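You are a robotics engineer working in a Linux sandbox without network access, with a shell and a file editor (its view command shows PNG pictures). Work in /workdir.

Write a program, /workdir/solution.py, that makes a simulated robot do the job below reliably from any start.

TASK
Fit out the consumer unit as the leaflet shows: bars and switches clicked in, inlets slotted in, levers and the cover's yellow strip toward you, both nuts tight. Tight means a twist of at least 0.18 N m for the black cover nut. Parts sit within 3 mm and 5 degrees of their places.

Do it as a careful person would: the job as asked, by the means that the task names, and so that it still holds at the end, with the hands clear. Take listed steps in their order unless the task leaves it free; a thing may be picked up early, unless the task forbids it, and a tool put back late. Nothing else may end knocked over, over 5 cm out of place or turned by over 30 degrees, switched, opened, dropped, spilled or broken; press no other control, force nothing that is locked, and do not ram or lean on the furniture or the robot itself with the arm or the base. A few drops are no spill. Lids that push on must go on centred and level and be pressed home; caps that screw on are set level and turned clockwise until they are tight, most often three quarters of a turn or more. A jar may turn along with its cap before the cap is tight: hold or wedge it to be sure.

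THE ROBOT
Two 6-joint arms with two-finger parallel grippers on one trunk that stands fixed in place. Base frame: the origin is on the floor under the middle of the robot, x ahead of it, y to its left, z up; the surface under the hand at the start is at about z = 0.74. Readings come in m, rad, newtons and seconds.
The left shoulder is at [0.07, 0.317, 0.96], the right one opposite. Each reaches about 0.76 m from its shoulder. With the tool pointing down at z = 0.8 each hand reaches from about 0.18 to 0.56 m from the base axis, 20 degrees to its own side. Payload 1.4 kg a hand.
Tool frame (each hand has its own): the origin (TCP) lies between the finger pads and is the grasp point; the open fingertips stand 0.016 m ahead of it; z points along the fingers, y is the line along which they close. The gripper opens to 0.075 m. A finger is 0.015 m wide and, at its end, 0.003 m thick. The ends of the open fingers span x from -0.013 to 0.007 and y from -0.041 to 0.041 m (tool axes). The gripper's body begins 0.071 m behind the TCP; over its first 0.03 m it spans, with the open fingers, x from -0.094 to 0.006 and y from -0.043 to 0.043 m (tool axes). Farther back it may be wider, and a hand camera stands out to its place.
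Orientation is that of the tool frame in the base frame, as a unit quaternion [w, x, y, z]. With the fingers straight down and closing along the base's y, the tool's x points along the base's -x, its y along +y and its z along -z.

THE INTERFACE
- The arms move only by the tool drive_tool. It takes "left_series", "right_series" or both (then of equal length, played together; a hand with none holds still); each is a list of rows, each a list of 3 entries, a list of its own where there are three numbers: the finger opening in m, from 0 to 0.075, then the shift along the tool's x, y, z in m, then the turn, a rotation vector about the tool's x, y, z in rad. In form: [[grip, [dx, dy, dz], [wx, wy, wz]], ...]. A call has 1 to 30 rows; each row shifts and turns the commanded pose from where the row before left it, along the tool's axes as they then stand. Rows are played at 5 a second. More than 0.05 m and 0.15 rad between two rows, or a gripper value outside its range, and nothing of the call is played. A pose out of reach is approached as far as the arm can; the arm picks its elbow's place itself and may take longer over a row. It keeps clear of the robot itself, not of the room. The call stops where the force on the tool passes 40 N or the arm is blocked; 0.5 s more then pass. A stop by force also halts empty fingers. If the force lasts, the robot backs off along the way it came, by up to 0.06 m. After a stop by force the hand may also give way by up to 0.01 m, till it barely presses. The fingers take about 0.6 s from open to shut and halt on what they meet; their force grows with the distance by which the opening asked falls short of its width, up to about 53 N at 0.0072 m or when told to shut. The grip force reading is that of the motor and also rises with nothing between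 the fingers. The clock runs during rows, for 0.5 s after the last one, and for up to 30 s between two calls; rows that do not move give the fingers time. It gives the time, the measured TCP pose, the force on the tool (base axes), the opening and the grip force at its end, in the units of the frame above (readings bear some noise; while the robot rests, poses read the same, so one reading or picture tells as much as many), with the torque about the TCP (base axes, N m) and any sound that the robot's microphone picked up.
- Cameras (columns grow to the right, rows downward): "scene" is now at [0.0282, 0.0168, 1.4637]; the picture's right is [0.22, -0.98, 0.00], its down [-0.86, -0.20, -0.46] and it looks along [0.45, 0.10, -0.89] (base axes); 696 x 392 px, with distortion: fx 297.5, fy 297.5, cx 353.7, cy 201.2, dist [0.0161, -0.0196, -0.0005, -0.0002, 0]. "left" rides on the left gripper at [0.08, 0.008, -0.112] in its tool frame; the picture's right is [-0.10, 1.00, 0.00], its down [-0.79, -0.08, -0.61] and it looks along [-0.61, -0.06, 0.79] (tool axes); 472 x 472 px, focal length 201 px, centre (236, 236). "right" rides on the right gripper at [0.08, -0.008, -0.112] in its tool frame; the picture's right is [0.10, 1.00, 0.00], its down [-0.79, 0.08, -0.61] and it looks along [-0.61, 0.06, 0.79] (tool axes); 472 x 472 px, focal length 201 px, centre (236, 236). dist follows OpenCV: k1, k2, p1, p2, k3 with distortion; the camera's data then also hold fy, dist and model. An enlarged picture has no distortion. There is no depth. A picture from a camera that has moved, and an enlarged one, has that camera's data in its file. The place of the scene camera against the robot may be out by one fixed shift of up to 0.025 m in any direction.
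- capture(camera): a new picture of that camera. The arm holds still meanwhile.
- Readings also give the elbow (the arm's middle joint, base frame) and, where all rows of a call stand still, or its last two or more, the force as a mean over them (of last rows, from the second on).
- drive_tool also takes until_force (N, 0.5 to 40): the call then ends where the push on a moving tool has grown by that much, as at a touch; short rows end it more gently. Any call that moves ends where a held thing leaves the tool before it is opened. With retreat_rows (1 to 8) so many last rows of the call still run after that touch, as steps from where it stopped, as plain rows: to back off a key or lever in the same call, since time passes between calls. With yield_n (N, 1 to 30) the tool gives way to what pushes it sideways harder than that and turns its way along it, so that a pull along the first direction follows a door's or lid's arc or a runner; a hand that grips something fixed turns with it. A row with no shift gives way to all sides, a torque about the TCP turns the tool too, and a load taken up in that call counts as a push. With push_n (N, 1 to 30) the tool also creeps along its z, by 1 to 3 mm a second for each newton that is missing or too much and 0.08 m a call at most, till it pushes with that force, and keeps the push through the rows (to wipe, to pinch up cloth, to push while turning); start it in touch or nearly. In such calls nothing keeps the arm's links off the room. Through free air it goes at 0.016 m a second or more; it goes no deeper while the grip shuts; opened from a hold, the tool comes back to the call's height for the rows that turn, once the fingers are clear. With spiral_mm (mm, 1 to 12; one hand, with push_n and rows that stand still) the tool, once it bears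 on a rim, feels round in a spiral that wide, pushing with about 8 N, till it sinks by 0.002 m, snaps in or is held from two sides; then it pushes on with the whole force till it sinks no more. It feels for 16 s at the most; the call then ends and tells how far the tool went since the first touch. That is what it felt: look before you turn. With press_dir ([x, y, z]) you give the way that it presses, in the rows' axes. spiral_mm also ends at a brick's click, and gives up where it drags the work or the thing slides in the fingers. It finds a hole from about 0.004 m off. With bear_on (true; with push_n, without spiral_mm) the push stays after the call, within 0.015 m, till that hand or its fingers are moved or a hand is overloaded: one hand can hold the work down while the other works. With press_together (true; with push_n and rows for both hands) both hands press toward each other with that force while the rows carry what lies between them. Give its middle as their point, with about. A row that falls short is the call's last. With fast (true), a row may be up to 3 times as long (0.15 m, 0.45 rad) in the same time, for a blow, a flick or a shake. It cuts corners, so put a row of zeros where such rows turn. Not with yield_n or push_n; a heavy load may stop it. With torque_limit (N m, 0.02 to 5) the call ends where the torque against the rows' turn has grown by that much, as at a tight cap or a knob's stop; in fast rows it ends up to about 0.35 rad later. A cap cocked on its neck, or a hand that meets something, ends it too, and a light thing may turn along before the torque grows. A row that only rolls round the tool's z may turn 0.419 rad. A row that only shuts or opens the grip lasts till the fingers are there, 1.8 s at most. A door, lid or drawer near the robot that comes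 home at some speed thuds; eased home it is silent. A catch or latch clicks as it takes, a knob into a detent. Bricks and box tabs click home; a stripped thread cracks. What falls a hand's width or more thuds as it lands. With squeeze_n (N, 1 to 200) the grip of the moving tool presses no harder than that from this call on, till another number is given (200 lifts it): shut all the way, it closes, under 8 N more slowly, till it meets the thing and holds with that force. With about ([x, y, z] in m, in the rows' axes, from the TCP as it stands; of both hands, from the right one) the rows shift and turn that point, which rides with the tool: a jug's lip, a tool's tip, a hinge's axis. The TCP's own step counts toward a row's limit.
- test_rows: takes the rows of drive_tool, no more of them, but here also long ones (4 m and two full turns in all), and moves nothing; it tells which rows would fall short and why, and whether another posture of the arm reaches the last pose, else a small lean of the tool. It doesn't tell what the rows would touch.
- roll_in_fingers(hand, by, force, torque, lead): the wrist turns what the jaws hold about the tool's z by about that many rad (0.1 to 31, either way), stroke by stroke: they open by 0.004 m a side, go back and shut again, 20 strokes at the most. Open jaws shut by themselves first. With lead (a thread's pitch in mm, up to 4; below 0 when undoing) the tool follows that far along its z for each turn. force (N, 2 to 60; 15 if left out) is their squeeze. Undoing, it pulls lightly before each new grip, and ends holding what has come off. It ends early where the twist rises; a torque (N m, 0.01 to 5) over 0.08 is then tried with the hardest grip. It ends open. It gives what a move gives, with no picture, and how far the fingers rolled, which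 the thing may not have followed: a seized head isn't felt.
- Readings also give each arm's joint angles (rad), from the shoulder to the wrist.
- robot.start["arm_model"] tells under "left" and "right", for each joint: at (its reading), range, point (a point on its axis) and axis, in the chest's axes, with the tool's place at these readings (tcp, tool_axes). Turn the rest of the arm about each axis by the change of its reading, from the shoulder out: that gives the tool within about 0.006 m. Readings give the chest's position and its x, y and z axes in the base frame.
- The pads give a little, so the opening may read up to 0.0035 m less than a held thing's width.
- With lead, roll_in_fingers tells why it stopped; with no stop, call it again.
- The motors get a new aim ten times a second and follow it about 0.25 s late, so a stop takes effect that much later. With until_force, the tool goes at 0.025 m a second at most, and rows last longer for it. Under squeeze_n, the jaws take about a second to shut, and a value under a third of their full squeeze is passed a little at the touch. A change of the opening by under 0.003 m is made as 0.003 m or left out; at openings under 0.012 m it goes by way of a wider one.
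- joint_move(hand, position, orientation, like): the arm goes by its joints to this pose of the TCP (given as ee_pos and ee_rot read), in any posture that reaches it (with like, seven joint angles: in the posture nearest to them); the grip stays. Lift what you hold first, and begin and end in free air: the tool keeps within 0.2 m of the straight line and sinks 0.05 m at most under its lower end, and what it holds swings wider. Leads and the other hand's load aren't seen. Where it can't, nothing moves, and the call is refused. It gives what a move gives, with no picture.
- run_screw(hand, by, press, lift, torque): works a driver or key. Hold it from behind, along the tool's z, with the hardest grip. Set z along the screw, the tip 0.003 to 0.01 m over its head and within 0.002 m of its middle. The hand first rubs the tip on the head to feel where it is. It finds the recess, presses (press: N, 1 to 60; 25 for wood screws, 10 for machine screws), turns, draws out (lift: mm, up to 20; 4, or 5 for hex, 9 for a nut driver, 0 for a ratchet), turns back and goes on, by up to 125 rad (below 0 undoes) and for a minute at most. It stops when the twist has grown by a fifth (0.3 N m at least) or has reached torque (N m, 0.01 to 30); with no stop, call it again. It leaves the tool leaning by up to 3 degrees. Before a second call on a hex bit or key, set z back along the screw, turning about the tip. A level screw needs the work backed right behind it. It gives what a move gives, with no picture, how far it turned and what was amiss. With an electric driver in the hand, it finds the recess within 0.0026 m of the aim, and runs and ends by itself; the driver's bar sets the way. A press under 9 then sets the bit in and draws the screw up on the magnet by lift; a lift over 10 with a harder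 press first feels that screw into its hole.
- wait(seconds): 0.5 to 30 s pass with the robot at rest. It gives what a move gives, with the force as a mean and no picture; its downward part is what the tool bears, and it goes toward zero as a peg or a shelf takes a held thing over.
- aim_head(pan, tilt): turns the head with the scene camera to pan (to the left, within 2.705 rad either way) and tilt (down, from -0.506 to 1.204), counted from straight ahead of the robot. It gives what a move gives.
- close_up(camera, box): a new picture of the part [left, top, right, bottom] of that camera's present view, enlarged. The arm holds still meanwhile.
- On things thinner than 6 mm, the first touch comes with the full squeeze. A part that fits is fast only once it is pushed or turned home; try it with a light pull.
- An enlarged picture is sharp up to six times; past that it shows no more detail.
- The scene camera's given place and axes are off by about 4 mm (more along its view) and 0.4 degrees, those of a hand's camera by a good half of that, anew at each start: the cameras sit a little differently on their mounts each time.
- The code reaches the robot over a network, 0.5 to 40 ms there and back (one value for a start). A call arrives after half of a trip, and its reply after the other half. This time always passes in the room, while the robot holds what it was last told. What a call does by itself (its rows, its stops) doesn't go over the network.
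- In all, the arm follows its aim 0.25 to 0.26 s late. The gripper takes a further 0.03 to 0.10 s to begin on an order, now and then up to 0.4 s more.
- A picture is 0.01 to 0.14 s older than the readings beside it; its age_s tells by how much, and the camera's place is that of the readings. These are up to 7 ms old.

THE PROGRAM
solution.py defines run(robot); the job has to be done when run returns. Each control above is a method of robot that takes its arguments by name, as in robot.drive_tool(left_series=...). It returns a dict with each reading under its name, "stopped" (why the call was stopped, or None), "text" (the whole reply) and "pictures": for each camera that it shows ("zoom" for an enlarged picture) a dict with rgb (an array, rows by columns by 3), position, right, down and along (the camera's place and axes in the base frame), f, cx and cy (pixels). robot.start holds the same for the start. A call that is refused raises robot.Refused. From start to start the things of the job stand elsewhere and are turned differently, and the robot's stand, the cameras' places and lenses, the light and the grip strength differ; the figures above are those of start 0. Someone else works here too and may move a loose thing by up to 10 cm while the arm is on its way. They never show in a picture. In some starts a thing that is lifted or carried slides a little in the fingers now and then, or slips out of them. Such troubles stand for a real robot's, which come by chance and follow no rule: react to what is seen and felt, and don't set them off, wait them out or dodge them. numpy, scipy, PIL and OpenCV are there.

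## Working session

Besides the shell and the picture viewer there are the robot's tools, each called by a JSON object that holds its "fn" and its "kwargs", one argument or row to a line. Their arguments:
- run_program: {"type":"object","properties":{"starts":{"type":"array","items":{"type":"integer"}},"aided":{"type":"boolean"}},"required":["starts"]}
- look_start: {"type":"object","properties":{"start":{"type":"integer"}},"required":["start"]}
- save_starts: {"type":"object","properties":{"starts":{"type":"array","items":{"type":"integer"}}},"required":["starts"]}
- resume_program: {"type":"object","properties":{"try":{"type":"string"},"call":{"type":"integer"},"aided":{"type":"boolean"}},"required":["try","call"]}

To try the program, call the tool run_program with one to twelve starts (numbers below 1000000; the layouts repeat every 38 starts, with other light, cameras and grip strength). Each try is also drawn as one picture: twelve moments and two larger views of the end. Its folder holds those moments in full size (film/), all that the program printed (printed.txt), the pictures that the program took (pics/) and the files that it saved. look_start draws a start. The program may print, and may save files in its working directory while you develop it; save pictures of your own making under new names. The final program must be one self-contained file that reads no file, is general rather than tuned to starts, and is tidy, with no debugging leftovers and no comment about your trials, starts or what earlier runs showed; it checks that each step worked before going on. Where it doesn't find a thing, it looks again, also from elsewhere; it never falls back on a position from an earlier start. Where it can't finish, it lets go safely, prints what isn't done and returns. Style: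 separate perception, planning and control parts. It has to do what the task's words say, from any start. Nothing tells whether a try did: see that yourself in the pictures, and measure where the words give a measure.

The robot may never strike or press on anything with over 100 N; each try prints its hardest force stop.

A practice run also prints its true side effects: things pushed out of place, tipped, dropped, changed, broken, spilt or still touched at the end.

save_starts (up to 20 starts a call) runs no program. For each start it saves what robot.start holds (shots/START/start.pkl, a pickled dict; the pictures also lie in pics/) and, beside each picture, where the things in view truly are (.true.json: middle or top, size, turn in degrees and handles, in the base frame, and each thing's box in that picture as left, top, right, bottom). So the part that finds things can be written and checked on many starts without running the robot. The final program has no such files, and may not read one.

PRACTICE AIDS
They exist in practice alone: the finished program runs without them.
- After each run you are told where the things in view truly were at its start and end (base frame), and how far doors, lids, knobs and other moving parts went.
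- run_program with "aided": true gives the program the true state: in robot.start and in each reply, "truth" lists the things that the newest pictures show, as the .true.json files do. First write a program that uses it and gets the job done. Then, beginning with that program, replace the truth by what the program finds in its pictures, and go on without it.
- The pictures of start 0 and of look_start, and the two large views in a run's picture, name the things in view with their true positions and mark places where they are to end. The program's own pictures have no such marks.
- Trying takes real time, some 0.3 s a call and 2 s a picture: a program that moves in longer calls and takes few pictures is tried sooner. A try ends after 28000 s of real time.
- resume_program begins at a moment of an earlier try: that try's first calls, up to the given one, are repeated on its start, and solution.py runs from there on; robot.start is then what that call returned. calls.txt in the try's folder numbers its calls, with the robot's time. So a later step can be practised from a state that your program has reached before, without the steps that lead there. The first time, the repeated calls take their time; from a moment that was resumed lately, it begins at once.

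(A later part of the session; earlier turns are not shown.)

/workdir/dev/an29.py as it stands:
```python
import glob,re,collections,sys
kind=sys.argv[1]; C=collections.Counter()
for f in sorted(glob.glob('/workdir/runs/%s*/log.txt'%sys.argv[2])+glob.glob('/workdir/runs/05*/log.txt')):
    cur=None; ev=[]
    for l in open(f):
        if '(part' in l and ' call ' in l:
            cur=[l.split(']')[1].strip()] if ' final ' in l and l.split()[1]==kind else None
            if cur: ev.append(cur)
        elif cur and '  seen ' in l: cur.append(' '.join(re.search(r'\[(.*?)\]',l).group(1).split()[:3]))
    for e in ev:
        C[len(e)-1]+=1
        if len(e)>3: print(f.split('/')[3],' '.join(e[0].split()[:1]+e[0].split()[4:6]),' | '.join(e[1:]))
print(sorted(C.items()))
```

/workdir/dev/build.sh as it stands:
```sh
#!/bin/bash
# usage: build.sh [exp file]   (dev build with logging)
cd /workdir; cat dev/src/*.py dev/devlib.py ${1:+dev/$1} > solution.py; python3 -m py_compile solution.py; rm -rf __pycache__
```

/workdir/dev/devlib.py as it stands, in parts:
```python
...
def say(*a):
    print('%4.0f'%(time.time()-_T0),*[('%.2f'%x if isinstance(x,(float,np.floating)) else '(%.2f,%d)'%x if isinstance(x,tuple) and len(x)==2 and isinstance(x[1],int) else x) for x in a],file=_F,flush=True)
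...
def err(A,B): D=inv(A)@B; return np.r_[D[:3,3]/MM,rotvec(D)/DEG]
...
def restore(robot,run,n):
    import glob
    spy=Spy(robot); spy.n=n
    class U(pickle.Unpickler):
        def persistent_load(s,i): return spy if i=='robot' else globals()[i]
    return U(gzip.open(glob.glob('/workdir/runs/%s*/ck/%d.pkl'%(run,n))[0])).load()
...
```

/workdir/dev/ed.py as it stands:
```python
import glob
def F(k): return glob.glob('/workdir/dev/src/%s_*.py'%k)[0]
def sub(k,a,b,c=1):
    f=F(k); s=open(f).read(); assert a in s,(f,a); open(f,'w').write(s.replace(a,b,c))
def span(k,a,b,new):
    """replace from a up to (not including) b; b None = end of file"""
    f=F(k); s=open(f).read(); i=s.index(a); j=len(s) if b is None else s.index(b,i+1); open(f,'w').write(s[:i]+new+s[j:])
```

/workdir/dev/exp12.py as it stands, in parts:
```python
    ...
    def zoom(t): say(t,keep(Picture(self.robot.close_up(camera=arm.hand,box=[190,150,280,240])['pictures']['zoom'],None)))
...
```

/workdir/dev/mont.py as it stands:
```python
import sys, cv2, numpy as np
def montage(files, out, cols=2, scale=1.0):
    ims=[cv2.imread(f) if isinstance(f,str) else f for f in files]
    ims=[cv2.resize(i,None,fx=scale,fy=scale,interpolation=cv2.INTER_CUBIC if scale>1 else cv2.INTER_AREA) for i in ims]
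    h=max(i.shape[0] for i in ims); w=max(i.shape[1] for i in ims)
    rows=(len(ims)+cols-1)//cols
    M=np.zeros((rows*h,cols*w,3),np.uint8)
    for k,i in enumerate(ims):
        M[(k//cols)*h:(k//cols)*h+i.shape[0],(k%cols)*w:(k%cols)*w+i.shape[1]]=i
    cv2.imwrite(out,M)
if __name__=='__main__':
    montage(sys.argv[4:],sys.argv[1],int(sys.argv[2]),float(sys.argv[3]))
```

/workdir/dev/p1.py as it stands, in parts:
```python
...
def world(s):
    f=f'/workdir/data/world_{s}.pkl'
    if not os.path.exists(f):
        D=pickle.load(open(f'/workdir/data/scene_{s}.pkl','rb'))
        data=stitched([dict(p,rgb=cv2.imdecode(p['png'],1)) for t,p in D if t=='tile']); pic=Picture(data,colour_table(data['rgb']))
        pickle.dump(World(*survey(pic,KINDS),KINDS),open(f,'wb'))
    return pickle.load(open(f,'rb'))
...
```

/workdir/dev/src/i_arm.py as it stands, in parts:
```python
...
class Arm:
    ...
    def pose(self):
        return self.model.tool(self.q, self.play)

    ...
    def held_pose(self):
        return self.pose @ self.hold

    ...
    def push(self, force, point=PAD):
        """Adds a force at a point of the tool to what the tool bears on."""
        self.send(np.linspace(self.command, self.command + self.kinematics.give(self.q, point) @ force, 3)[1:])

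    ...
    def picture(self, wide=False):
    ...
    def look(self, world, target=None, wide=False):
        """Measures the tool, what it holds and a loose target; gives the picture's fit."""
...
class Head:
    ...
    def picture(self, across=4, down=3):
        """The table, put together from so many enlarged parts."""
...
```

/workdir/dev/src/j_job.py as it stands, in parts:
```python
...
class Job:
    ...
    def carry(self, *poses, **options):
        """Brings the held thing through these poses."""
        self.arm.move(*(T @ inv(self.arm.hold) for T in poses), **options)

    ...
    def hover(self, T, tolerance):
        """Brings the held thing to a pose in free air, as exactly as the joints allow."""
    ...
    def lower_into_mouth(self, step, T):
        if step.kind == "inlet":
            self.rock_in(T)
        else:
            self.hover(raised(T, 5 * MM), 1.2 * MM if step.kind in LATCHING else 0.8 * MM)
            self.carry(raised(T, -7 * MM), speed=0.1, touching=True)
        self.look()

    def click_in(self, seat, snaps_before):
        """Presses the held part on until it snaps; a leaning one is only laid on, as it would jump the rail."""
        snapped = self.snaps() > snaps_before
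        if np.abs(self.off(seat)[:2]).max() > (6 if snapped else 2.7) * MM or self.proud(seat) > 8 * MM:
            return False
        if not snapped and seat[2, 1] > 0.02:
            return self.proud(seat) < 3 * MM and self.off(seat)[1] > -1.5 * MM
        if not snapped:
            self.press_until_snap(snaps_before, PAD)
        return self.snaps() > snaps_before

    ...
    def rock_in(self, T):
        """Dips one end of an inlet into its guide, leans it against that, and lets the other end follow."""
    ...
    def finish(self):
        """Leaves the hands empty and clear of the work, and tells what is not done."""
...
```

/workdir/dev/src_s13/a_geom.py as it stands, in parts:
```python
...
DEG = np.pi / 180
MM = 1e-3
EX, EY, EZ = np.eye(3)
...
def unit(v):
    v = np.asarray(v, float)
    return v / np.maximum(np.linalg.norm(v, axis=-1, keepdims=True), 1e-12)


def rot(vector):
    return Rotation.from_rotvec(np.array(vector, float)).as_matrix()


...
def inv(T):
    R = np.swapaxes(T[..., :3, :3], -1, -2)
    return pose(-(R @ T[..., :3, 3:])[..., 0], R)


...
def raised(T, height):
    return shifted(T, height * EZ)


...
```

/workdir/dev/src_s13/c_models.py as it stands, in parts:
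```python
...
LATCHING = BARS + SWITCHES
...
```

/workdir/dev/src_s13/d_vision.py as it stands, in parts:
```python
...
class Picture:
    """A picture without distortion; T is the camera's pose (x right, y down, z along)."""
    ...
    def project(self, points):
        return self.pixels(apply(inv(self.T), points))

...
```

```bash
cd /workdir/dev; sed -n 196,300p ../runs/050_start148/log.txt | cut -c1-170; grep -n "inlet" -i src/c_models.py; python3 an29.py inlet '0[45][0-9]' | tail -30
```

```text
 451 inlet (part 6) call 283 inlet [279.2 -42.0 758.0] left 1.29 final tilt 25 14.80 skew 0 lean 0
 461   look #84 l (0.93,790)  corr [-0.6  0.4 -0.0] 0.1
 463   look #85 l (0.91,437)  corr [-0.9 -0.0 -0.0] 0.1
 463   at [-0.5 -0.2  0.3 -0.3 -0.1  0.3]
 467   look #86 l (0.90,827)  corr [-0.6  0.5 -0.5] 0.1 held (0.63,89)
 467   hold [ 0.7 -0.2 -0.5  0.2 -0.0  1.3] 13.00 w 0.19
 471   look #87 l (0.79,961)  corr [-1.4  0.9 -0.8] 0.1 held (0.66,86)
 473   look #88 l (0.79,937)  corr [-0.5 -0.1  0.2] 0.1 held (0.63,85)
 473   CK 300 hover
 476   hover [-2.0  0.3 -1.2  0.2  0.2  0.0]
 477   hover [ 0.7 -0.6  1.6 -0.3  0.0 -0.0]
 482   look #89 l (0.79,868)  corr [-1.1  1.2  0.3] 0.1 held (0.68,74)
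 482   seen [-1.7 -0.4 21.6 -0.1 -0.4 -0.4] bend 0.83
 485   look #90 l (0.79,945)  corr [0.4 0.1 0.0] 0.1 held (0.63,98)
 487   hover [ 2.4  0.5  0.2  0.2 -0.0 -0.4]
 488   hover [ 0.5  0.8  0.2  0.1 -0.0  0.1]
 494   look #91 l (0.80,893)  corr [-0.8  0.9  1.0] 0.1 held (0.66,90)
 494   seen [-1.4 -0.5 21.9 -0.3 -0.5 -0.1] bend 0.84
 496   look #92 l (0.80,938)  corr [ 0.4  0.9 -0.9] 0.1 held (0.61,97)
 499   hover [ 0.5 -0.3 -0.4 -0.2  0.4 -0.1]
 505   look #93 l (0.79,889)  corr [-0.2  0.8  0.6] 0.1 held (0.62,97)
 505   seen [ 3.9  5.5 24.2  0.8 -1.4  0.1] bend 0.83
 507   look #94 l (0.78,951)  corr [-0.1  0.5 -0.6] 0.1 held (0.65,97)
 510   hover [ 0.4 -2.1 -1.2 -0.2 -0.0 -0.2]
 511   hover [ 0.4  1.2  1.2  0.2  0.0 -0.0]
 517   look #95 l (0.79,929)  corr [-1.1  0.5  0.6] 0.1 held (0.68,92)
 517   seen [-1.4 -0.8 22.3 -0.0  0.1  0.2] bend 0.84
 519   look #96 l (0.79,940)  corr [-0.3  0.5 -1.3] 0.1 held (0.63,97)
 521   hover [-0.4 -0.1 -1.2 -0.2  0.1 -0.1]
 527   look #97 l (0.79,911)  corr [-0.9  0.9  0.4] 0.1 held (0.67,90)
 527   seen [-1.6 -0.5 22.2  0.1 -0.5  0.1] bend 0.85
 529   look #98 l (0.79,926)  corr [ 0.9  0.9 -0.0] 0.1 held (0.64,97)
 532   hover [ 0.4 -0.7 -0.7 -0.1  0.2 -0.2]
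 538   look #99 l (0.80,911)  corr [-1.1  0.4  0.8] 0.1 held (0.67,90)
 538   seen [-1.5 -0.6 22.0 -0.2 -0.3  0.0] bend 0.84
 541   look #100 l (0.79,929)  corr [ 0.2  0.4 -0.8] 0.1 held (0.62,98)
 541 TROUBLE the inlet does not go into its place
 550   look #101 l (0.90,783)  corr [-0.5 -0.5  0.5] 0.2 held (0.61,97)
 554   down [ 0.5  0.7  1.1  0.1 -0.1  0.2] w 0.24
 556   look #102 l (0.93,769)  corr [-0.9 -0.2 -0.3] 0.2
 556   rests (0.88,100)
 567   found [] #103
 567   CK 356 move
 571 inlet (part 6) call 356 inlet [280.5 -46.1 758.0] left 1.89 final tilt 25 14.80 skew 0 lean 0
 578   look #104 l (0.93,785)  corr [-0.2 -0.2  0.4] 0.2
 580   look #105 l (0.91,436)  corr [ 0.0  0.5 -0.0] 0.1
 580   at [-0.5  0.2 -0.1 -0.0  0.0  0.0]
 584   look #106 l (0.91,788)  corr [-0.6 -0.2  0.1] 0.1 held (0.65,88)
 584   hold [ 0.7  0.2  0.4  0.1 -0.4  0.0] 13.00 w 0.21
 589   look #107 l (0.79,965)  corr [-1.2 -0.1  0.0] 0.1 held (0.65,87)
 591   look #108 l (0.80,881)  corr [-0.0 -0.4  0.6] 0.1 held (0.66,87)
 591   CK 371 hover
 594   hover [-1.1 -1.0 -3.4  0.1  0.2 -0.1]
 599   look #109 l (0.79,775)  corr [-0.1  0.7  0.3] 0.1 held (0.68,70)
 599   seen [-1.1 -0.4 15.4 -0.3 -0.3  0.0] bend 0.83
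 601   seat [ 0.5 -0.0  1.4  0.0 -0.2 -0.0]
 604   look #110 l (0.82,1005)  corr [-0.2  0.9 -0.1] 0.1
 604   sits 0.88 0.54
 604   CK 378 move
 604   CK 378 move
 604 inlet (part 7) call 378 inlet [596.3   7.9 758.0] left 2.67 final tilt 35 14.80 skew 0 lean 0
 607   look #111 l (0.79,521)  corr [ 0.3  0.8 -0.4] 0.2
 610   look #112 l (0.78,452)  corr [0.1 0.5 0.2] 0.1
 610   at [-0.3  0.2 -1.6  0.1 -0.1  0.0]
 612   look #113 l (0.75,430)  corr [ 0.0 -0.0  0.2] 0.0
 612   at [-4.3 -0.1 -2.1 -0.3 -0.7 -0.5]
 617   look #114 l (0.73,472)  corr [-0.6  0.1 -1.0] 0.1 held (0.62,81)
 617   hold [ 0.9  0.1  0.7 -0.1 -0.3  0.1] 13.00 w 0.19
 621   look #115 l (0.83,854)  corr [-1.0  0.4 -0.3] 0.1 held (0.71,82)
 624   look #116 l (0.77,704)  corr [ 0.1  0.4 -0.4] 0.1 held (0.70,84)
 624   CK 394 hover
 626   hover [ 1.8  1.6 -2.0  0.3 -0.3  0.1]
 627   hover [-0.3 -0.1  0.8 -0.1  0.1 -0.0]
 632   look #117 l (0.72,561)  corr [-0.3  0.1  0.3] 0.1 held (0.73,74)
 632   seen [-0.2  0.4 17.2 -0.2  0.2 -1.0] bend 0.78
 634   seat [-0.0  0.3  6.1 -0.3  0.2 -0.6]
 636   seat [-0.2  0.4 -0.4 -0.4  0.2 -0.6]
 638   look #118 l (0.81,760)  corr [-0.5  0.5 -0.3] 0.1
 638   sits 0.74 0.51
 638   CK 403 move
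 639   CK 403 move
 640 main switch (part 8) call 403 main switch [610.3 441.6 757.9] left 3.12 set down tilt 50 44.20 skew 11 lean 0
 643   look #119 l (0.86,311)  corr [0.8 0.0 1.4] 0.1
 646   look #120 l (0.62,124)  corr [ 0.2 -0.1  0.6] 0.1
 646   at [-8.0  1.1 -1.8 -1.6 -0.9 -0.1]
 648   look #121 l (0.71,132)  corr [-0.2 -0.0  0.4] 0.1
 648   at [-5.9  0.1 -3.5 -1.2 -0.9 -0.4]
 653   look #122 l (0.81,299)  corr [ 0.1  0.1 -0.5] 0.1 held (0.70,65)
 653   hold [-2.4 -2.2 -1.4 -8.6 -1.7 -7.4] 45.60 w 1.79
 658   look #123 l (0.82,319)  corr [ 0.2 -0.0  0.1] 0.1 held (0.78,81)
 661   down [-0.1 -1.1  2.0 -0.3 -0.1 -0.1] w 1.66
 664   look #124 l (0.88,308)  corr [ 0.2 -0.2 -0.2] 0.1
 664   rests (0.91,81)
 664   CK 424 move
 671 main switch (part 8) call 424 main switch [279.2  35.4 776.5] left 1.03 final tilt 0 44.20 skew 0 lean 0
 675   look #125 l (0.82,892)  corr [0.1 0.1 0.1] 0.1
 678   look #126 l (0.83,651)  corr [-0.6 -0.3 -0.3] 0.1
 678   at [-0.3 -0.9  1.2 -0.1 -0.2 -0.1]
 683   look #127 l (0.83,850)  corr [ 0.2 -0.0 -0.2] 0.0 held (0.75,100)
 683   hold [-0.0 -0.0 -0.7 -0.1 -0.3 -0.1] 44.00 w 1.79
 690   look #128 l (0.79,987)  corr [-0.3 -0.6 -0.9] 0.1 held (0.70,79)
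 692   look #129 l (0.83,881)  corr [0.2 0.1 0.6] 0.0 held (0.71,80)
 692   CK 438 hover
 694   hover [ 0.6  0.3  0.5  0.2 -0.0  0.3]
 696   look #130 l (0.80,869)  corr [ 0.2 -0.1  0.1] 0.1 held (0.72,76)
12:INLET_X, INLET_Y = (-84, -28, 28, 84), 80.1
39:def inlet_shape():
87:    for x in INLET_X:
88:        solids += pocket(x, INLET_Y, 22.3, 2.3, 18.3, 27.2, 3.1, 1.8)
103:          "neutral bar": bar_shape(BLUE), "inlet": inlet_shape(), "nut": nut_shape(),
111:           "inlet": 0.2, "nut": 0.1, "cover": 2.5}
041_start47 left 25 14.80 1.8 0.8 21.9 | 1.9 0.7 23.0 | -3.5 -6.9 24.5 | 2.2 0.9 22.7 | 1.9 0.8 23.2 | 2.0 1.2 23.1
041_start51 right 25 14.80 3.0 -5.3 24.0 | 0.0 -4.5 24.2 | -1.4 -0.0 15.3
041_start51 right 10 14.80 5.6 -2.7 26.8 | 0.6 1.0 24.1 | 2.3 -4.3 27.9 | -0.2 0.6 19.9
042_start59 right 35 44.00 0.9 -2.9 21.7 | -0.0 -2.3 21.4 | 0.5 -1.3 16.2
042_start63 right 25 14.80 0.5 -4.0 21.1 | 0.4 -3.5 21.4 | 1.4 -2.6 21.3 | 2.2 -2.4 21.3 | -1.7 -0.2 21.4 | 0.1 -2.0 21.4
042_start63 right 20 14.80 2.9 -1.5 23.1 | 2.8 -0.9 23.2 | -0.7 -0.1 14.9
042_start89 right 25 14.80 -2.2 3.7 24.8 | -1.8 3.8 24.8 | 2.4 -0.1 20.2
043_start68 right 20 14.80 -3.0 2.6 22.3 | -3.0 2.5 22.9 | -2.7 -0.3 22.8 | 0.7 -0.0 13.3
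044_start72 left 15 14.80 -4.4 -3.7 24.4 | -0.7 0.4 22.1 | -4.7 -4.1 24.1 | -1.0 -0.0 14.3
044_start72 left 30 14.80 2.6 5.3 28.6 | 2.6 1.7 29.1 | 3.5 1.4 29.0 | -7.1 0.1 10.2 | 3.7 1.1 26.0 | 4.3 0.1 26.5
045_start110 left 5 14.80 2.9 1.6 23.9 | 4.4 3.4 23.9 | 4.4 2.4 23.8 | 4.3 2.5 23.8 | 0.7 -0.1 14.6
045_start110 left 15 14.80 -3.5 -3.7 24.0 | -3.5 -2.9 23.9 | -3.4 -3.7 23.8 | -1.2 0.3 23.8 | -3.1 -1.4 23.6 | -3.3 -2.0 23.5
045_start86 right 25 14.80 6.5 4.3 24.3 | -7.0 1.2 24.4 | 3.6 5.6 25.5 | -2.7 -0.1 16.7
049_start110 left 35 14.80 4.0 2.0 24.3 | -1.3 -0.7 21.7 | -1.2 -1.1 21.8 | -1.2 -1.0 22.0 | -1.1 -0.4 22.8 | -1.2 -1.1 22.1
049_start81 right 25 14.80 -0.6 2.2 23.2 | -0.9 1.9 22.7 | -0.4 0.3 13.9
050_start107 left 45 44.00 -0.6 2.6 23.4 | -0.5 2.4 23.6 | 0.7 0.2 20.9
050_start107 left 45 44.00 -0.6 2.6 23.4 | -0.5 2.4 23.6 | 0.7 0.2 20.9
050_start148 left 25 14.80 -1.7 -0.4 21.6 | -1.4 -0.5 21.9 | 3.9 5.5 24.2 | -1.4 -0.8 22.3 | -1.6 -0.5 22.2 | -1.5 -0.6 22.0
050_start148 left 25 14.80 -1.7 -0.4 21.6 | -1.4 -0.5 21.9 | 3.9 5.5 24.2 | -1.4 -0.8 22.3 | -1.6 -0.5 22.2 | -1.5 -0.6 22.0
[(0, 3), (1, 232), (2, 32), (3, 7), (4, 4), (5, 1), (6, 7)]
```

```bash
cd /workdir/dev; for f in exp10 exp11 exp20 exp21 exp22; do echo "== $f"; cat $f.py | head -40; done; grep -n "CK.*hover" ../runs/049_start110/log.txt | head; grep -n "TROUBLE" ../runs/049_start110/log.txt; sed -n 36,50p src/c_models.py; grep -n "def pocket" -A 14 src/c_models.py
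```

```text
== exp10

def run(robot):
  job=Job(Spy(robot)); rng=np.random.default_rng(0)
  try:
    for arm in job.arms.values(): arm.jump(job.posture(arm, job.PARKED))
    for h in HANDS:
        arm=job.arms[h]; arm.jump(job.posture(arm,job.READY)); K=arm.kinematics
        n=0
        while n<260:
            q=rng.uniform((-1.5,-.8,-.2,-1.4,-1.2,-2),(1.5,1.3,1.48,1.5,1.2,2)); T=K.forward(q)
            if not(0.745<T[2,3]<0.93 and T[2,2]<-0.4 and T[0,3]>0.14 and (np.linalg.norm(T[:2,3]-K.root[:2])<0.40 or T[0,3]<0.28)): continue
            n+=1
            q1=np.array([q[0],.05,.3,1.2,q[4],q[5]]); q2,r=K.inverse(shifted(T,(0.03,0,0.08)))
            if r<0.02: q2=(q1+q)/2
            Q=np.vstack([np.linspace(arm.command,q1,5)[1:],np.linspace(q1,q2,5)[1:],np.linspace(q2,q,5)[1:]])
            rows=[];A=arm.sent
            for B in K.forward(Q):
                D=inv(A)@B; rows.append([0.075,D[:3,3].tolist(),rotvec(D).tolist()]); A=B
            rep=robot.test_rows(**{h+'_series':rows})
            log('test',h,Q,rep['text'],K.root)
        arm.jump(job.posture(arm,job.PARKED))
  except Exception: say(traceback.format_exc())
  finish()
== exp11

def run(robot):
  job,step,move=restore(robot,'029_start27',58); arm=job.arm; R=job.robot
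  try:
    seat=move.target; T=raised(seat,step.mouth)
    for side in (1,-1,1,-1):
      for x,z,a in ((-1.2, 11, 12), (-1.2, 0, 12), (4, -1, 12), (4,-2.5,6), (3.5, -4, 0), (0, -9, 0)):
        P=T@pose((side*x*MM,0,z*MM),rot(side*a*DEG*EY))
        if z>5: job.carry(raised(T,0.012)); job.hover(P,1.2*MM)
        else: job.carry(P,speed=0.15,touching=True)
        e=err(T,arm.held_pose); job.look(); say('st',side,x,z,a,e,err(T,arm.held_pose)[:3],arm.force)
  except Exception: say(traceback.format_exc())
  finish()
== exp20

def run(robot):
  job=Job(Spy(robot))
  try:
    job.begin()
    root=job.arms['left'].kinematics.root
    def choose(step):
        b=max((b for b in job.world.loose() if b.kind in WIDE_SWITCHES and abs(b.T[2,0])>.9),key=lambda b:np.linalg.norm(b.middle-root))
        m=job.planner.drag(b,()); keep=[]
        while m and m.blockers:
            keep.append(b); b=m.blockers[0]; m=job.planner.next_move(b,None,keep)
        return b,m
    job.choose=choose; global checkpoint; checkpoint=lambda *a:say('CK')
    for k in range(4):
        if not choose(0)[1]: break
        job.advance(job.steps[7])
  except Exception: say(traceback.format_exc())
  finish()
== exp21

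def run(robot):
  job,step=restore(robot,RUN,CALL)[:2]
  for k,v in dict(snaps_before_part=job.snaps(),unheard_latches=0).items(): job.__dict__.setdefault(k,v)
  try:
    for st in job.steps[[s.name for s in job.steps].index(step.name):][:COUNT]:
        job.do(st)
    job.use(None)
  except Exception: say(traceback.format_exc())
  finish()
== exp22

def run(robot):
  S=int(''.join(itertools.takewhile(str.isdigit,os.getcwd().split('start')[-1])))
  run_,call,count=TABLE[S]
  job,step=restore(robot,run_,call)[:2]
  try:
    for st in job.steps[[s.name for s in job.steps].index(step.name):][:count]:
        job.do(st)
    job.use(None)
  except Exception: say(traceback.format_exc())
  finish()
72: 205   CK 121 hover
102: 271   CK 162 hover
144: 358   CK 221 hover
165: 396   CK 247 hover
182: 427   CK 267 hover
212: 498   CK 313 hover
230: 532   CK 335 hover
283: 667   CK 417 hover
312: 738   CK 457 hover
343: 811   CK 500 hover
38: 103 TROUBLE the fingers did not get round the earth bar
268: 613 TROUBLE the inlet does not go into its place
    return Shape(solids, 1.2 * MM)


def inlet_shape():
    return Shape([box(17.3, 6.9, (0, 36), SLATE), box(22, 2, (0, 35), SLATE),
                  cylinder(0, 18, 11.5, (-7.4, 7.4), (190, 180, 170)).moved(turn=UPRIGHT_DISC)], 1.2 * MM)


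def nut_shape():
    return Shape([cylinder(0, 0, 12.1, (12.5, 26.4), BLACK), cylinder(0, 0, 9, (0, 2.4), BLACK),
                  cylinder(0, 0, 6.7, (2.4, 12.5), BLACK), cylinder(0, 0, 2.75, (26.4, 26.5), SOOT, sides=8)], MM)


def cover_shape():
    """The cover with its window and the collar round it; the yellow strip lies toward -y."""
61:def pocket(x, y, half_x, half_y, cheek, top, wall, lead):
62-    """Two U-shaped guides with a lead-in, which take a part by its ends."""
63-    levels = ((0, FLOOR), (0, top - lead), (lead, top))
64-    solids = []
65-    for s in SIDES:
66-        end = x + s * (half_x + wall)
67-        across = (y - half_y - wall, y + half_y + wall)
68-        solids.append(Solid([rect((x + s * (half_x + d), end), across, z) for d, z in levels], GREY))
69-        for r in SIDES:
70-            rings = [rect((x + s * cheek, end), (y + r * (half_y + d), y + r * (half_y + wall)), z) for d, z in levels]
71-            solids.append(Solid(rings, GREY))
72-    return solids
73-
74-
75-def unit_shape():
```

```bash
cd /workdir/dev; cat > _e.py <<'E'
from ed import *
sub('j','''            self.rock_in(T)
        else:
            self.hover(raised(T, 5 * MM), 1.2 * MM if step.kind in LATCHING else 0.8 * MM)
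            self.carry(raised(T, -7 * MM), speed=0.1, touching=True)
        self.look()
''','''            self.rock_in(T)
        else:
            self.hover(raised(T, 5 * MM), 1.2 * MM if step.kind in LATCHING else 0.8 * MM)
            self.carry(raised(T, -7 * MM), speed=0.1, touching=True)
        self.look()
        off = self.off(T)
        if step.kind == "inlet" and off[2] > -3 * MM and np.linalg.norm(off) < 5 * MM:  # rubber clings to a lead-in
            across = T @ pose(-3 * MM * (unit(off * (1, 1, 0)) + EZ))
            self.carry(across, raised(T, -9 * MM), speed=0.15, touching=True)
            self.look()
            say("  nudged", off / MM, self.off(T) / MM)
''')
E
python3 _e.py; cat > exp23.py <<'E'

def run(robot):
  S=int(''.join(itertools.takewhile(str.isdigit,os.getcwd().split('start')[-1])))
  job,step,move=restore(robot,*{148:('050_start148',300),110:('049_start110',335)}[S]); arm=job.arm
  try:
    seat=move.target
    drop = (seat - job.world.unit.T @ step.place)[2, 3]
    step=step._replace(mouth=max(step.mouth - drop, 0))
    for aim in ((0,0,0),(1,0,0),(0,-1,0),(0,1.5,0),(-1,0,0),(0,-2,0),(0,2.5,0),(0,0,0)):
        job.lower_into_mouth(step, raised(seat @ pose(np.array(aim)*MM), step.mouth))
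        say('RESULT',aim,err(seat,arm.held_pose),arm.force)
        job.carry(raised(seat, step.mouth + 12 * MM)); job.look()
  except Exception: say(traceback.format_exc())
  finish()
E
./build.sh exp23.py
```

```text
(no output)
```

{"fn": "resume_program", "kwargs": {
  "try": "050_start148",
  "call": 300
}}

```text
start 148: the program ran to its end; ended at 558 s after 62 calls; force stops 0; side effects: cu inlet3 is still touched; picture: runs/051_start148/film.png
truly, at the start (base frame, m): cable inlet middle [0.556, 0.235, 0.758], turned -97.0 degrees; cable inlet middle [0.271, 0.258, 0.758], turned -92.0 degrees; cable inlet middle [0.61, 0.024, 0.758], turned 171.0 degrees; cable inlet middle [0.547, -0.08, 0.758], turned -172.0 degrees; white front cover middle [0.525, -0.286, 0.763], turned 161.0 degrees; red main switch middle [0.622, 0.458, 0.758], turned 177.0 degrees; blue earth leakage switch middle [0.35, 0.601, 0.758], turned 153.0 degrees; narrow circuit breaker middle [0.513, 0.321, 0.776], turned -47.0 degrees; narrow circuit breaker middle [0.466, 0.466, 0.776], turned -71.0 degrees; narrow circuit breaker middle [0.333, 0.438, 0.776], turned -85.0 degrees; blue earth leakage switch middle [0.196, 0.404, 0.758], turned 171.0 degrees; narrow circuit breaker middle [0.313, 0.386, 0.776], turned -83.0 degrees; narrow circuit breaker middle [0.414, 0.4, 0.776], turned -86.0 degrees; narrow circuit breaker middle [0.392, 0.323, 0.776], turned -71.0 degrees; green earth bar middle [0.297, 0.152, 0.746], turned 70.0 degrees; blue neutral bar middle [0.465, 0.534, 0.746], turned -128.0 degrees
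truly, at the end (base frame, m): cable inlet middle [0.54, 0.138, 0.762], turned -80.0 degrees; cable inlet middle [0.53, 0.193, 0.762], turned -80.0 degrees; cable inlet middle [0.61, 0.024, 0.758], turned 171.0 degrees; cable inlet middle [0.549, 0.083, 0.793], turned -77.0 degrees; white front cover middle [0.525, -0.286, 0.763], turned 161.0 degrees; red main switch middle [0.622, 0.458, 0.758], turned 177.0 degrees; blue earth leakage switch middle [0.35, 0.601, 0.758], turned 153.0 degrees; narrow circuit breaker middle [0.513, 0.321, 0.776], turned -47.0 degrees; narrow circuit breaker middle [0.466, 0.466, 0.776], turned -71.0 degrees; narrow circuit breaker middle [0.333, 0.438, 0.776], turned -85.0 degrees; blue earth leakage switch middle [0.196, 0.404, 0.758], turned 171.0 degrees; narrow circuit breaker middle [0.313, 0.386, 0.776], turned -83.0 degrees; narrow circuit breaker middle [0.414, 0.4, 0.776], turned -86.0 degrees; narrow circuit breaker middle [0.392, 0.323, 0.776], turned -71.0 degrees; green earth bar middle [0.387, 0.164, 0.756], turned -80.0 degrees; blue neutral bar middle [0.414, 0.007, 0.756], turned -80.0 degrees
```

```bash
cd /workdir/runs; grep -v look 051_start148/log.txt | cut -c1-200
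```

```text
 284   hover [-1.5  0.1 -0.3  0.0  0.2 -0.1]
 285   hover [ 0.6  0.6  1.2  0.1 -0.0 -0.1]
 292   nudged [-1.7 -0.5 -1.9] [-1.7 -0.6 -1.5]
 292 RESULT (0, 0, 0) [-1.7 -0.6 21.8 -0.0 -0.1 -0.6] [ 1.9 -0.6  1.0]
 296   hover [ 1.3  0.8 -1.9  0.3  0.1 -0.4]
 297   hover [-1.3 -3.0 -1.4 -0.5  0.2  0.1]
 298   hover [ 1.5  2.4  3.2  0.6 -0.2 -0.2]
 304   nudged [-2.4 -0.7 -1.5] [-2.5 -0.7 -1.1]
 304 RESULT (1, 0, 0) [-1.5 -0.7 22.2 -0.4  0.2 -0.2] [ 4.6 -0.6  3.1]
 308   hover [ 1.4 -1.1 -3.2 -0.0  0.0 -0.3]
 309   hover [ 2.0  0.6  2.9 -0.0 -0.2 -0.1]
 310   hover [ 0.8  1.1 -1.2  0.3 -0.2  0.1]
 317   nudged [-1.5  0.5 -1.2] [-1.0  0.1 -1.9]
 317 RESULT (0, -1, 0) [-1.0 -0.9 21.4 -0.2  0.1  0.0] [1.6 0.3 5.4]
 321   hover [ 0.1 -0.2 -0.5 -0.1  0.4 -0.0]
 327   nudged [-1.5 -1.8 -0.9] [-1.5 -2.2 -1.2]
 327 RESULT (0, 1.5, 0) [-1.5 -0.7 22.1 -0.4  0.1 -0.1] [ 3.7 -1.1  2.4]
 331   hover [-1.2 -1.1 -3.3 -0.1  0.1 -0.0]
 332   hover [-0.2 -0.6 -0.4 -0.2  0.1  0.1]
 339   nudged [-0.6 -0.5 -1.4] [-0.5 -0.7 -1.2]
 339 RESULT (-1, 0, 0) [-1.5 -0.7 22.1 -0.1 -0.1 -0.3] [ 0.4 -0.2  2.9]
 343   hover [ 0.1  0.3 -0.4 -0.1  0.2  0.0]
 347 RESULT (0, -2, 0) [ 3.9  3.5 24.2  0.6 -1.2  0.1] [-6.1  3.8  2.0]
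 351   hover [ 0.1 -1.4 -1.1 -0.0  0.2 -0.1]
 352   hover [ 0.3 -1.7  2.5 -0.6 -0.2  0.1]
 353   hover [-1.5 -3.1 -3.2 -0.4  0.1  0.1]
 360   nudged [2.6 2.9 1.0] [5.2 6.6 0.7]
 360 RESULT (0, 2.5, 0) [ 5.2  9.1 24.0  0.8 -1.1 -0.3] [-6.1  2.0  2.9]
 363   hover [ 0.5 -1.1 -0.4 -0.0  0.2 -0.1]
 370   nudged [-1.6 -0.6 -1.0] [-2.9 -0.3 -0.4]
 370 RESULT (0, 0, 0) [-2.9 -0.3 22.9 -0.0 -0.1  0.2] [ 8.1 -2.2  1.3]
```

```bash
cd /workdir/runs; grep -n "look" 051_start148/log.txt | head -8; ls 051_start148/pics | head; cat ../dev/mv.sh; python3 - <<'E'
import cv2,glob
fs=sorted(glob.glob('/workdir/runs/051_start148/pics/*zoom.png'),key=lambda f:int(f.split('/')[-1].split('_')[0]))
print(len(fs),fs[-24:][:3])
im=cv2.imread(fs[-23]); print(im.shape)
cv2.imwrite('/tmp/a.png',cv2.resize(im,None,fx=2.5,fy=2.5,interpolation=cv2.INTER_CUBIC))
E
```

```text
3: 290   look #1 l (0.80,874)  corr [-0.5  0.9  1.3] 0.1 held (0.68,74)
4: 292   look #2 l (0.80,894)  corr [ 0.6  0.6 -0.3] 0.1 held (0.66,89)
7: 294   look #3 l (0.79,939)  corr [-0.8  0.1 -0.3] 0.0 held (0.62,97)
11: 302   look #4 l (0.80,907)  corr [-0.8  0.8  1.0] 0.1 held (0.66,90)
12: 304   look #5 l (0.80,919)  corr [ 0.0  0.7 -0.4] 0.0 held (0.68,91)
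15: 306   look #6 l (0.79,942)  corr [0.1 0.1 0.1] 0.1 held (0.61,97)
19: 315   look #7 l (0.79,911)  corr [-0.6  1.0  0.5] 0.0 held (0.68,89)
20: 317   look #8 l (0.78,894)  corr [0.9 0.6 1.0] 0.1 held (0.70,77)
339_zoom.json
339_zoom.png
344_zoom.json
344_zoom.png
346_zoom.json
346_zoom.png
348_zoom.json
348_zoom.png
353_zoom.json
353_zoom.png
#!/bin/bash
# mv.sh RUNGLOB cols scale n...
d=$(ls -d /workdir/runs/$1* | head -1); c=$2; s=$3; shift 3; f=""; for n in "$@"; do f="$f $d/v/$(printf %03d $n).jpg"; done
python3 /workdir/dev/mont.py /tmp/m.png $c $s $f
24 ['/workdir/runs/051_start148/pics/339_zoom.png', '/workdir/runs/051_start148/pics/344_zoom.png', '/workdir/runs/051_start148/pics/346_zoom.png']
(472, 472, 3)
```

View /tmp/a.png

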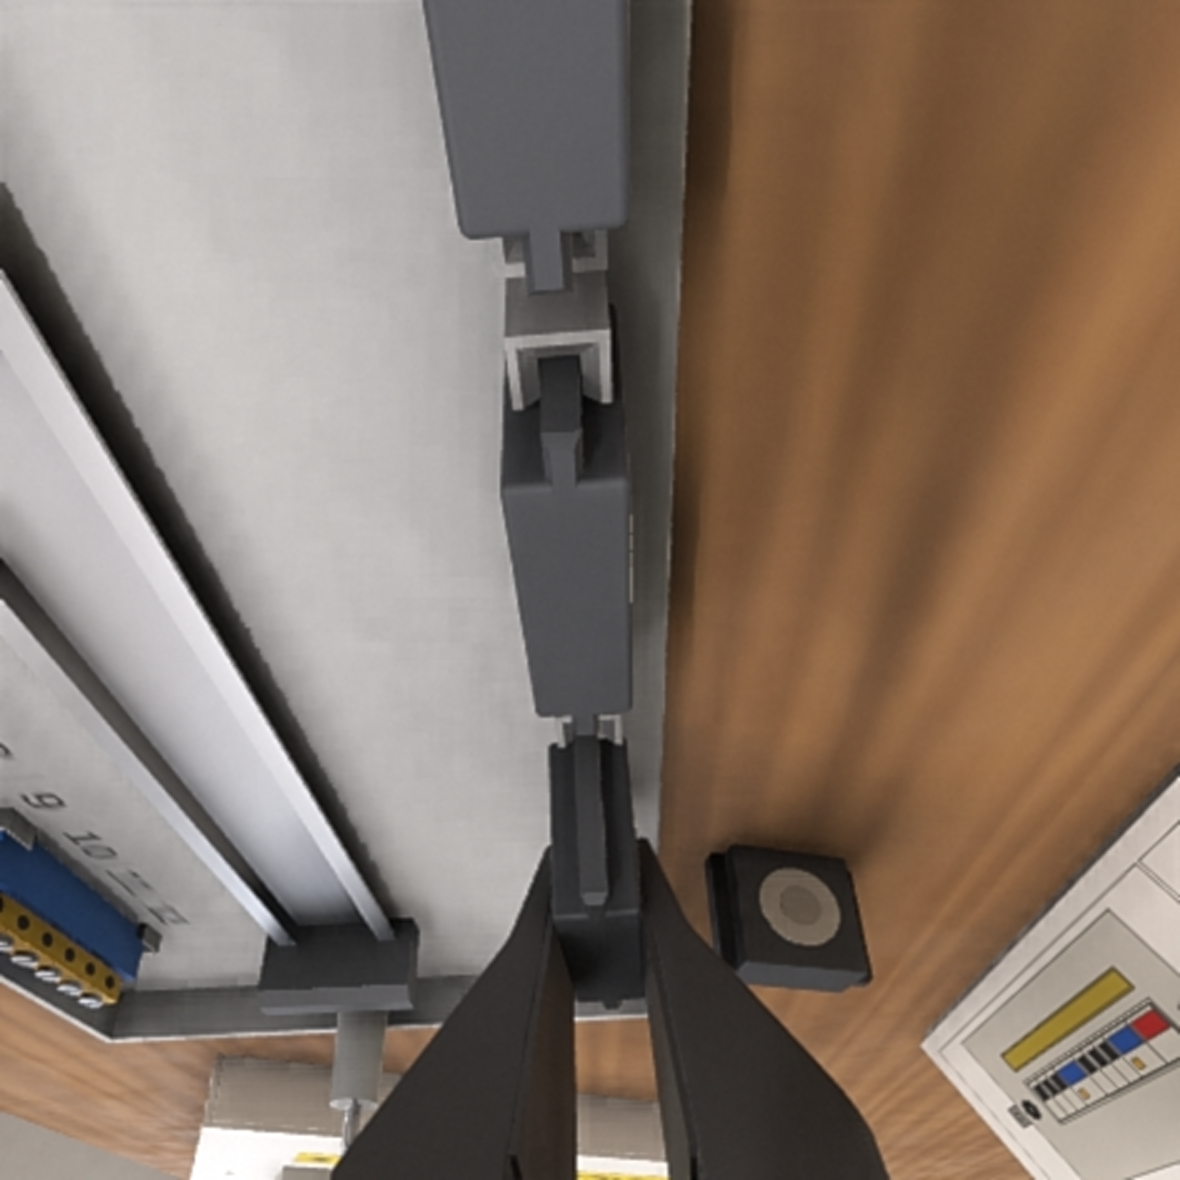

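```bash
cd /workdir/dev; cat > _e.py <<'E'
from ed import *
span('j','''        off = self.off(T)
        if step.kind == "inlet" and off[2]''','''
    def click_in''','')
E
python3 _e.py; cat > exp23.py <<'E'

def run(robot):
  S=int(''.join(itertools.takewhile(str.isdigit,os.getcwd().split('start')[-1])))
  job,step,move=restore(robot,*{148:('050_start148',300),110:('049_start110',335)}[S]); arm=job.arm
  try:
    seat=move.target
    drop = (seat - job.world.unit.T @ step.place)[2, 3]
    step=step._replace(mouth=max(step.mouth - drop, 0))
    say('tool in seat',err(seat,arm.pose), (inv(seat)@arm.pose)[:3,2]*10)
    for k,aim in enumerate(((0,0,0),(0,0,0),(0,0,0),(0,0,0))):
        T=raised(seat @ pose(np.array(aim)*MM), step.mouth)
        job.lower_into_mouth(step, T)
        say('RESULT',aim,err(seat,arm.held_pose),arm.force)
        if k==0:
          for a in (3,-3,0):
            job.carry(T@pose((0,0,-7*MM),rot(a*DEG*EZ)),speed=0.15,touching=True); job.look(); say(' yaw',a,err(seat,arm.held_pose),arm.force)
        if k==1:
          for _ in range(3):
            arm.push(-4*EZ); job.look(); say(' push',err(seat,arm.held_pose),arm.force)
        if k==2:
          for a in (4,-4,0):
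            job.carry(T@pose((0,0,-7*MM),rot(a*DEG*EY)),speed=0.15,touching=True); job.look(); say(' pitch',a,err(seat,arm.held_pose),arm.force)
        if k<3: job.carry(raised(seat, step.mouth + 12 * MM)); job.look()
    p=job.head.picture(1,1); 
    whole=Picture(robot.capture(camera="scene")["pictures"]["scene"],None,job.head.T)
    u,v=whole.project([arm.held_pose[:3,3]])[0]
    robot.close_up(camera='scene',box=[int(u-40),int(v-25),int(u+40),int(v+25)])
  except Exception: say(traceback.format_exc())
  finish()
E
./build.sh exp23.py
```

```text
(no output)
```

{"fn": "resume_program", "kwargs": {
  "try": "050_start148",
  "call": 300
}}

```text
start 148: the program ran to its end; ended at 519 s after 42 calls; force stops 0; side effects: cu inlet3 is still touched; picture: runs/052_start148/film.png
truly, at the start (base frame, m): cable inlet middle [0.556, 0.235, 0.758], turned -97.0 degrees; cable inlet middle [0.271, 0.258, 0.758], turned -92.0 degrees; cable inlet middle [0.61, 0.024, 0.758], turned 171.0 degrees; cable inlet middle [0.547, -0.08, 0.758], turned -172.0 degrees; white front cover middle [0.525, -0.286, 0.763], turned 161.0 degrees; red main switch middle [0.622, 0.458, 0.758], turned 177.0 degrees; blue earth leakage switch middle [0.35, 0.601, 0.758], turned 153.0 degrees; narrow circuit breaker middle [0.513, 0.321, 0.776], turned -47.0 degrees; narrow circuit breaker middle [0.466, 0.466, 0.776], turned -71.0 degrees; narrow circuit breaker middle [0.333, 0.438, 0.776], turned -85.0 degrees; blue earth leakage switch middle [0.196, 0.404, 0.758], turned 171.0 degrees; narrow circuit breaker middle [0.313, 0.386, 0.776], turned -83.0 degrees; narrow circuit breaker middle [0.414, 0.4, 0.776], turned -86.0 degrees; narrow circuit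 breaker middle [0.392, 0.323, 0.776], turned -71.0 degrees; green earth bar middle [0.297, 0.152, 0.746], turned 70.0 degrees; blue neutral bar middle [0.465, 0.534, 0.746], turned -128.0 degrees
truly, at the end (base frame, m): cable inlet middle [0.54, 0.138, 0.762], turned -80.0 degrees; cable inlet middle [0.53, 0.193, 0.762], turned -80.0 degrees; cable inlet middle [0.61, 0.024, 0.758], turned 171.0 degrees; cable inlet middle [0.55, 0.083, 0.784], turned -77.0 degrees; white front cover middle [0.525, -0.286, 0.763], turned 161.0 degrees; blue earth leakage switch middle [0.35, 0.601, 0.758], turned 153.0 degrees; narrow circuit breaker middle [0.466, 0.466, 0.776], turned -71.0 degrees; narrow circuit breaker middle [0.333, 0.438, 0.776], turned -85.0 degrees; narrow circuit breaker middle [0.392, 0.323, 0.776], turned -71.0 degrees; green earth bar middle [0.387, 0.164, 0.756], turned -80.0 degrees; blue neutral bar middle [0.414, 0.007, 0.756], turned -80.0 degrees; blue neutral bar middle [0.401, 0.086, 0.756], turned -80.0 degrees; black cover nut middle [0.32, 0.272, 0.753], turned 146.0 degrees; leaflet middle [0.78, 0.114, 0.873], turned -81.0 degrees
```

```bash
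cd /workdir/runs; grep -v look 052_start148/log.txt | cut -c1-200
```

```text
   0 tool in seat [ -4.0   0.1  68.9  -2.7 155.3   0.4] [ 4.2  0.1 -9.1]
   2   hover [-1.5  0.1 -0.3  0.0  0.2 -0.1]
   3   hover [ 0.9  0.5  1.2  0.1 -0.1 -0.1]
   8 RESULT (0, 0, 0) [-1.7 -0.4 21.6  0.0 -0.4 -0.6] [-3.9  2.8  2.6]
  10  yaw 3 [-1.1 -0.6 21.6  0.0 -0.2  0.1] [1.3 1.7 5.4]
  13  yaw -3 [-1.6 -1.1 15.1 -0.3  0.3 -3.4] [-2.6  1.7  0.1]
  15  yaw 0 [-2.2 -0.8 14.5  0.3  0.7 -2.5] [ 4.9 -0.3 -0.3]
  19   hover [ 2.3 -0.2  2.4  0.2  0.0 -0.3]
  20   hover [-0.4 -0.5 -2.1 -0.0 -0.2  0.1]
  24 RESULT (0, 0, 0) [-0.7 -1.1 22.6 -0.4 -0.1  0.7] [-3.2  2.6  4.0]
  26  push [-1.3 -1.0 22.1 -0.5  0.8  1.0] [-7.3  2.4  6.2]
  27  push [-1.5 -1.0 22.0 -0.4  1.3  1.1] [-0.9  0.4  9.8]
  28  push [-1.0 -1.1 21.2 -0.6  1.5  1.3] [-3.2  1.5 13.9]
  33   hover [ 0.3  0.0  0.4  0.3 -0.0 -0.2]
  38 RESULT (0, 0, 0) [-1.7 -0.4 21.3  0.1 -0.4 -0.5] [-5.8  3.6  3.3]
  40  pitch 4 [-1.9 -0.9 21.0 -0.2  3.5 -0.6] [-5.9  2.4  1.0]
  43  pitch -4 [-1.8  0.0 21.6  0.4 -3.4 -0.3] [ 8.0 -1.5  0.8]
  45  pitch 0 [ 1.6  2.9 24.4  0.1 -1.5  0.0] [-5.4  2.3  0.9]
  50   hover [ 1.7  0.0  1.6  0.1 -0.3 -0.2]
  51   hover [-0.5  0.2 -1.6 -0.1  0.2  0.0]
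  56 RESULT (0, 0, 0) [-1.4 -0.5 21.9 -0.3 -0.5  0.1] [-6.3  2.9  3.6]
```

```bash
cd /workdir/dev; grep -n "def gripped" -B2 -A 16 src/*.py | cut -d- -f3- ; grep -n "class Freedom" -A 110 src/d_vision.py | cut -d- -f2-; grep -n "def refit_held" -A 14 src/f_track.py; ./mv.sh 052_start148 2 0.9 1 3
```

```text
src/d_vision.py:232:def gripped(body, tool, picture):
    """The freedom of a held thing; none along the camera's view, which a picture tells badly."""
    across = unit(np.cross(tool[:3, 1], body.middle - picture.T[:3, 3]))
    axes = np.column_stack([across, tool[:3, 1], np.cross(across, tool[:3, 1])])
    return Freedom([body], tool[:3, 3], (2 * MM, MM, 0), 2 * DEG, axes)


class Fit:
    """Moves bodies and cameras, within their freedoms, until the edges lie on the pictures'."""
    WEIGHT = 0.25  # neighbouring points on an edge do not tell independent things

    def __init__(self, pictures, bodies, freedoms, others=(), reaches=(10, 5, 3), most=250):
        self.bodies, self.freedoms = list(bodies), freedoms
        for reach in reaches:
            self.outlines = [Outline(p, self.bodies, others, most) for p in pictures]
            for _ in range(2):
                self._step(reach)
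204:class Freedom:
    """A rigid motion that some bodies or cameras may share, with its spread beforehand."""

    def __init__(self, members, pivot, shift=0, turn=0, axes=np.eye(3), basis=None):
        self.members, self.pivot = list(members), np.array(pivot, float)
        spread = np.r_[np.broadcast_to(shift, 3), np.broadcast_to(turn, 3)]
        self.basis = (np.kron(np.eye(2), axes) * spread)[:, spread > 0] if basis is None else basis
        self.used = np.zeros(self.basis.shape[1])

    def move(self, amount):
        self.used = self.used + amount
        twist = self.basis @ amount
        step = shifted(turned(np.eye(4), twist[3:], self.pivot), twist[:3])
        self.pivot = self.pivot + twist[:3]
        for member in self.members:
            member.T = step @ member.T

    def share(self, outline):
        """For each point: 1 if it moves against the camera, -1 if the camera does, else 0."""
        moves = np.array([body in self.members for body in outline.bodies], float)
        return moves[outline.body] - (outline.picture in self.members)


def sliding(body, shift, turn):
    """The freedom of a thing that rests on a level surface."""
    return Freedom([body], body.middle, (shift, shift, 0), (0, 0, turn))


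def gripped(body, tool, picture):
    """The freedom of a held thing; none along the camera's view, which a picture tells badly."""
    across = unit(np.cross(tool[:3, 1], body.middle - picture.T[:3, 3]))
    axes = np.column_stack([across, tool[:3, 1], np.cross(across, tool[:3, 1])])
    return Freedom([body], tool[:3, 3], (2 * MM, MM, 0), 2 * DEG, axes)


class Fit:
    """Moves bodies and cameras, within their freedoms, until the edges lie on the pictures'."""
    WEIGHT = 0.25  # neighbouring points on an edge do not tell independent things

    def __init__(self, pictures, bodies, freedoms, others=(), reaches=(10, 5, 3), most=250):
        self.bodies, self.freedoms = list(bodies), freedoms
        for reach in reaches:
            self.outlines = [Outline(p, self.bodies, others, most) for p in pictures]
            for _ in range(2):
                self._step(reach)
        found = [o.search(3) for o in self.outlines]
        offset, clear = (np.concatenate(column) for column in zip(*found))
        self.body = np.concatenate([o.body for o in self.outlines])
        self.agreement = np.minimum(clear / 0.5, 1) * np.exp(-0.5 * (offset / 1.5) ** 2)

    def _step(self, reach):
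        rows, offsets, weights = [], [], []
        for outline in self.outlines:
            offset, clear = outline.search(reach)
            points, rate = outline.leverage()
            rows.append(np.hstack([np.hstack([rate, np.cross(points - f.pivot, rate)]) @ f.basis
                                   * f.share(outline)[:, None] for f in self.freedoms]))
            offsets.append(offset)
            weights.append(clear)
        J, offset, weight = np.vstack(rows), np.concatenate(offsets), np.concatenate(weights)
        used = np.concatenate([f.used for f in self.freedoms])
        amount = np.zeros(len(used))
        for scale in np.geomspace(0.7 * reach, max(0.6, 0.15 * reach), 5):
            w = self.WEIGHT * weight / (1 + ((offset - J @ amount) / scale) ** 2) ** 2 / scale ** 2
            self.information = (J.T * w) @ J + np.eye(len(used))
            amount = np.linalg.solve(self.information, (J.T * w) @ offset - used)
        cuts = np.cumsum([len(f.used) for f in self.freedoms])[:-1]
        for freedom, part in zip(self.freedoms, np.split(amount, cuts)):
            freedom.move(part)
        for outline in self.outlines:
            outline.update()

    def support(self, *bodies):
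        """The share of these bodies' visible edge points that the pictures confirm, and their count."""
        mine = np.isin(self.body, [k for k, body in enumerate(self.bodies) if body in bodies or not bodies])
        return float(self.agreement[mine].sum() / (mine.sum() + 3)), int(mine.sum())
```

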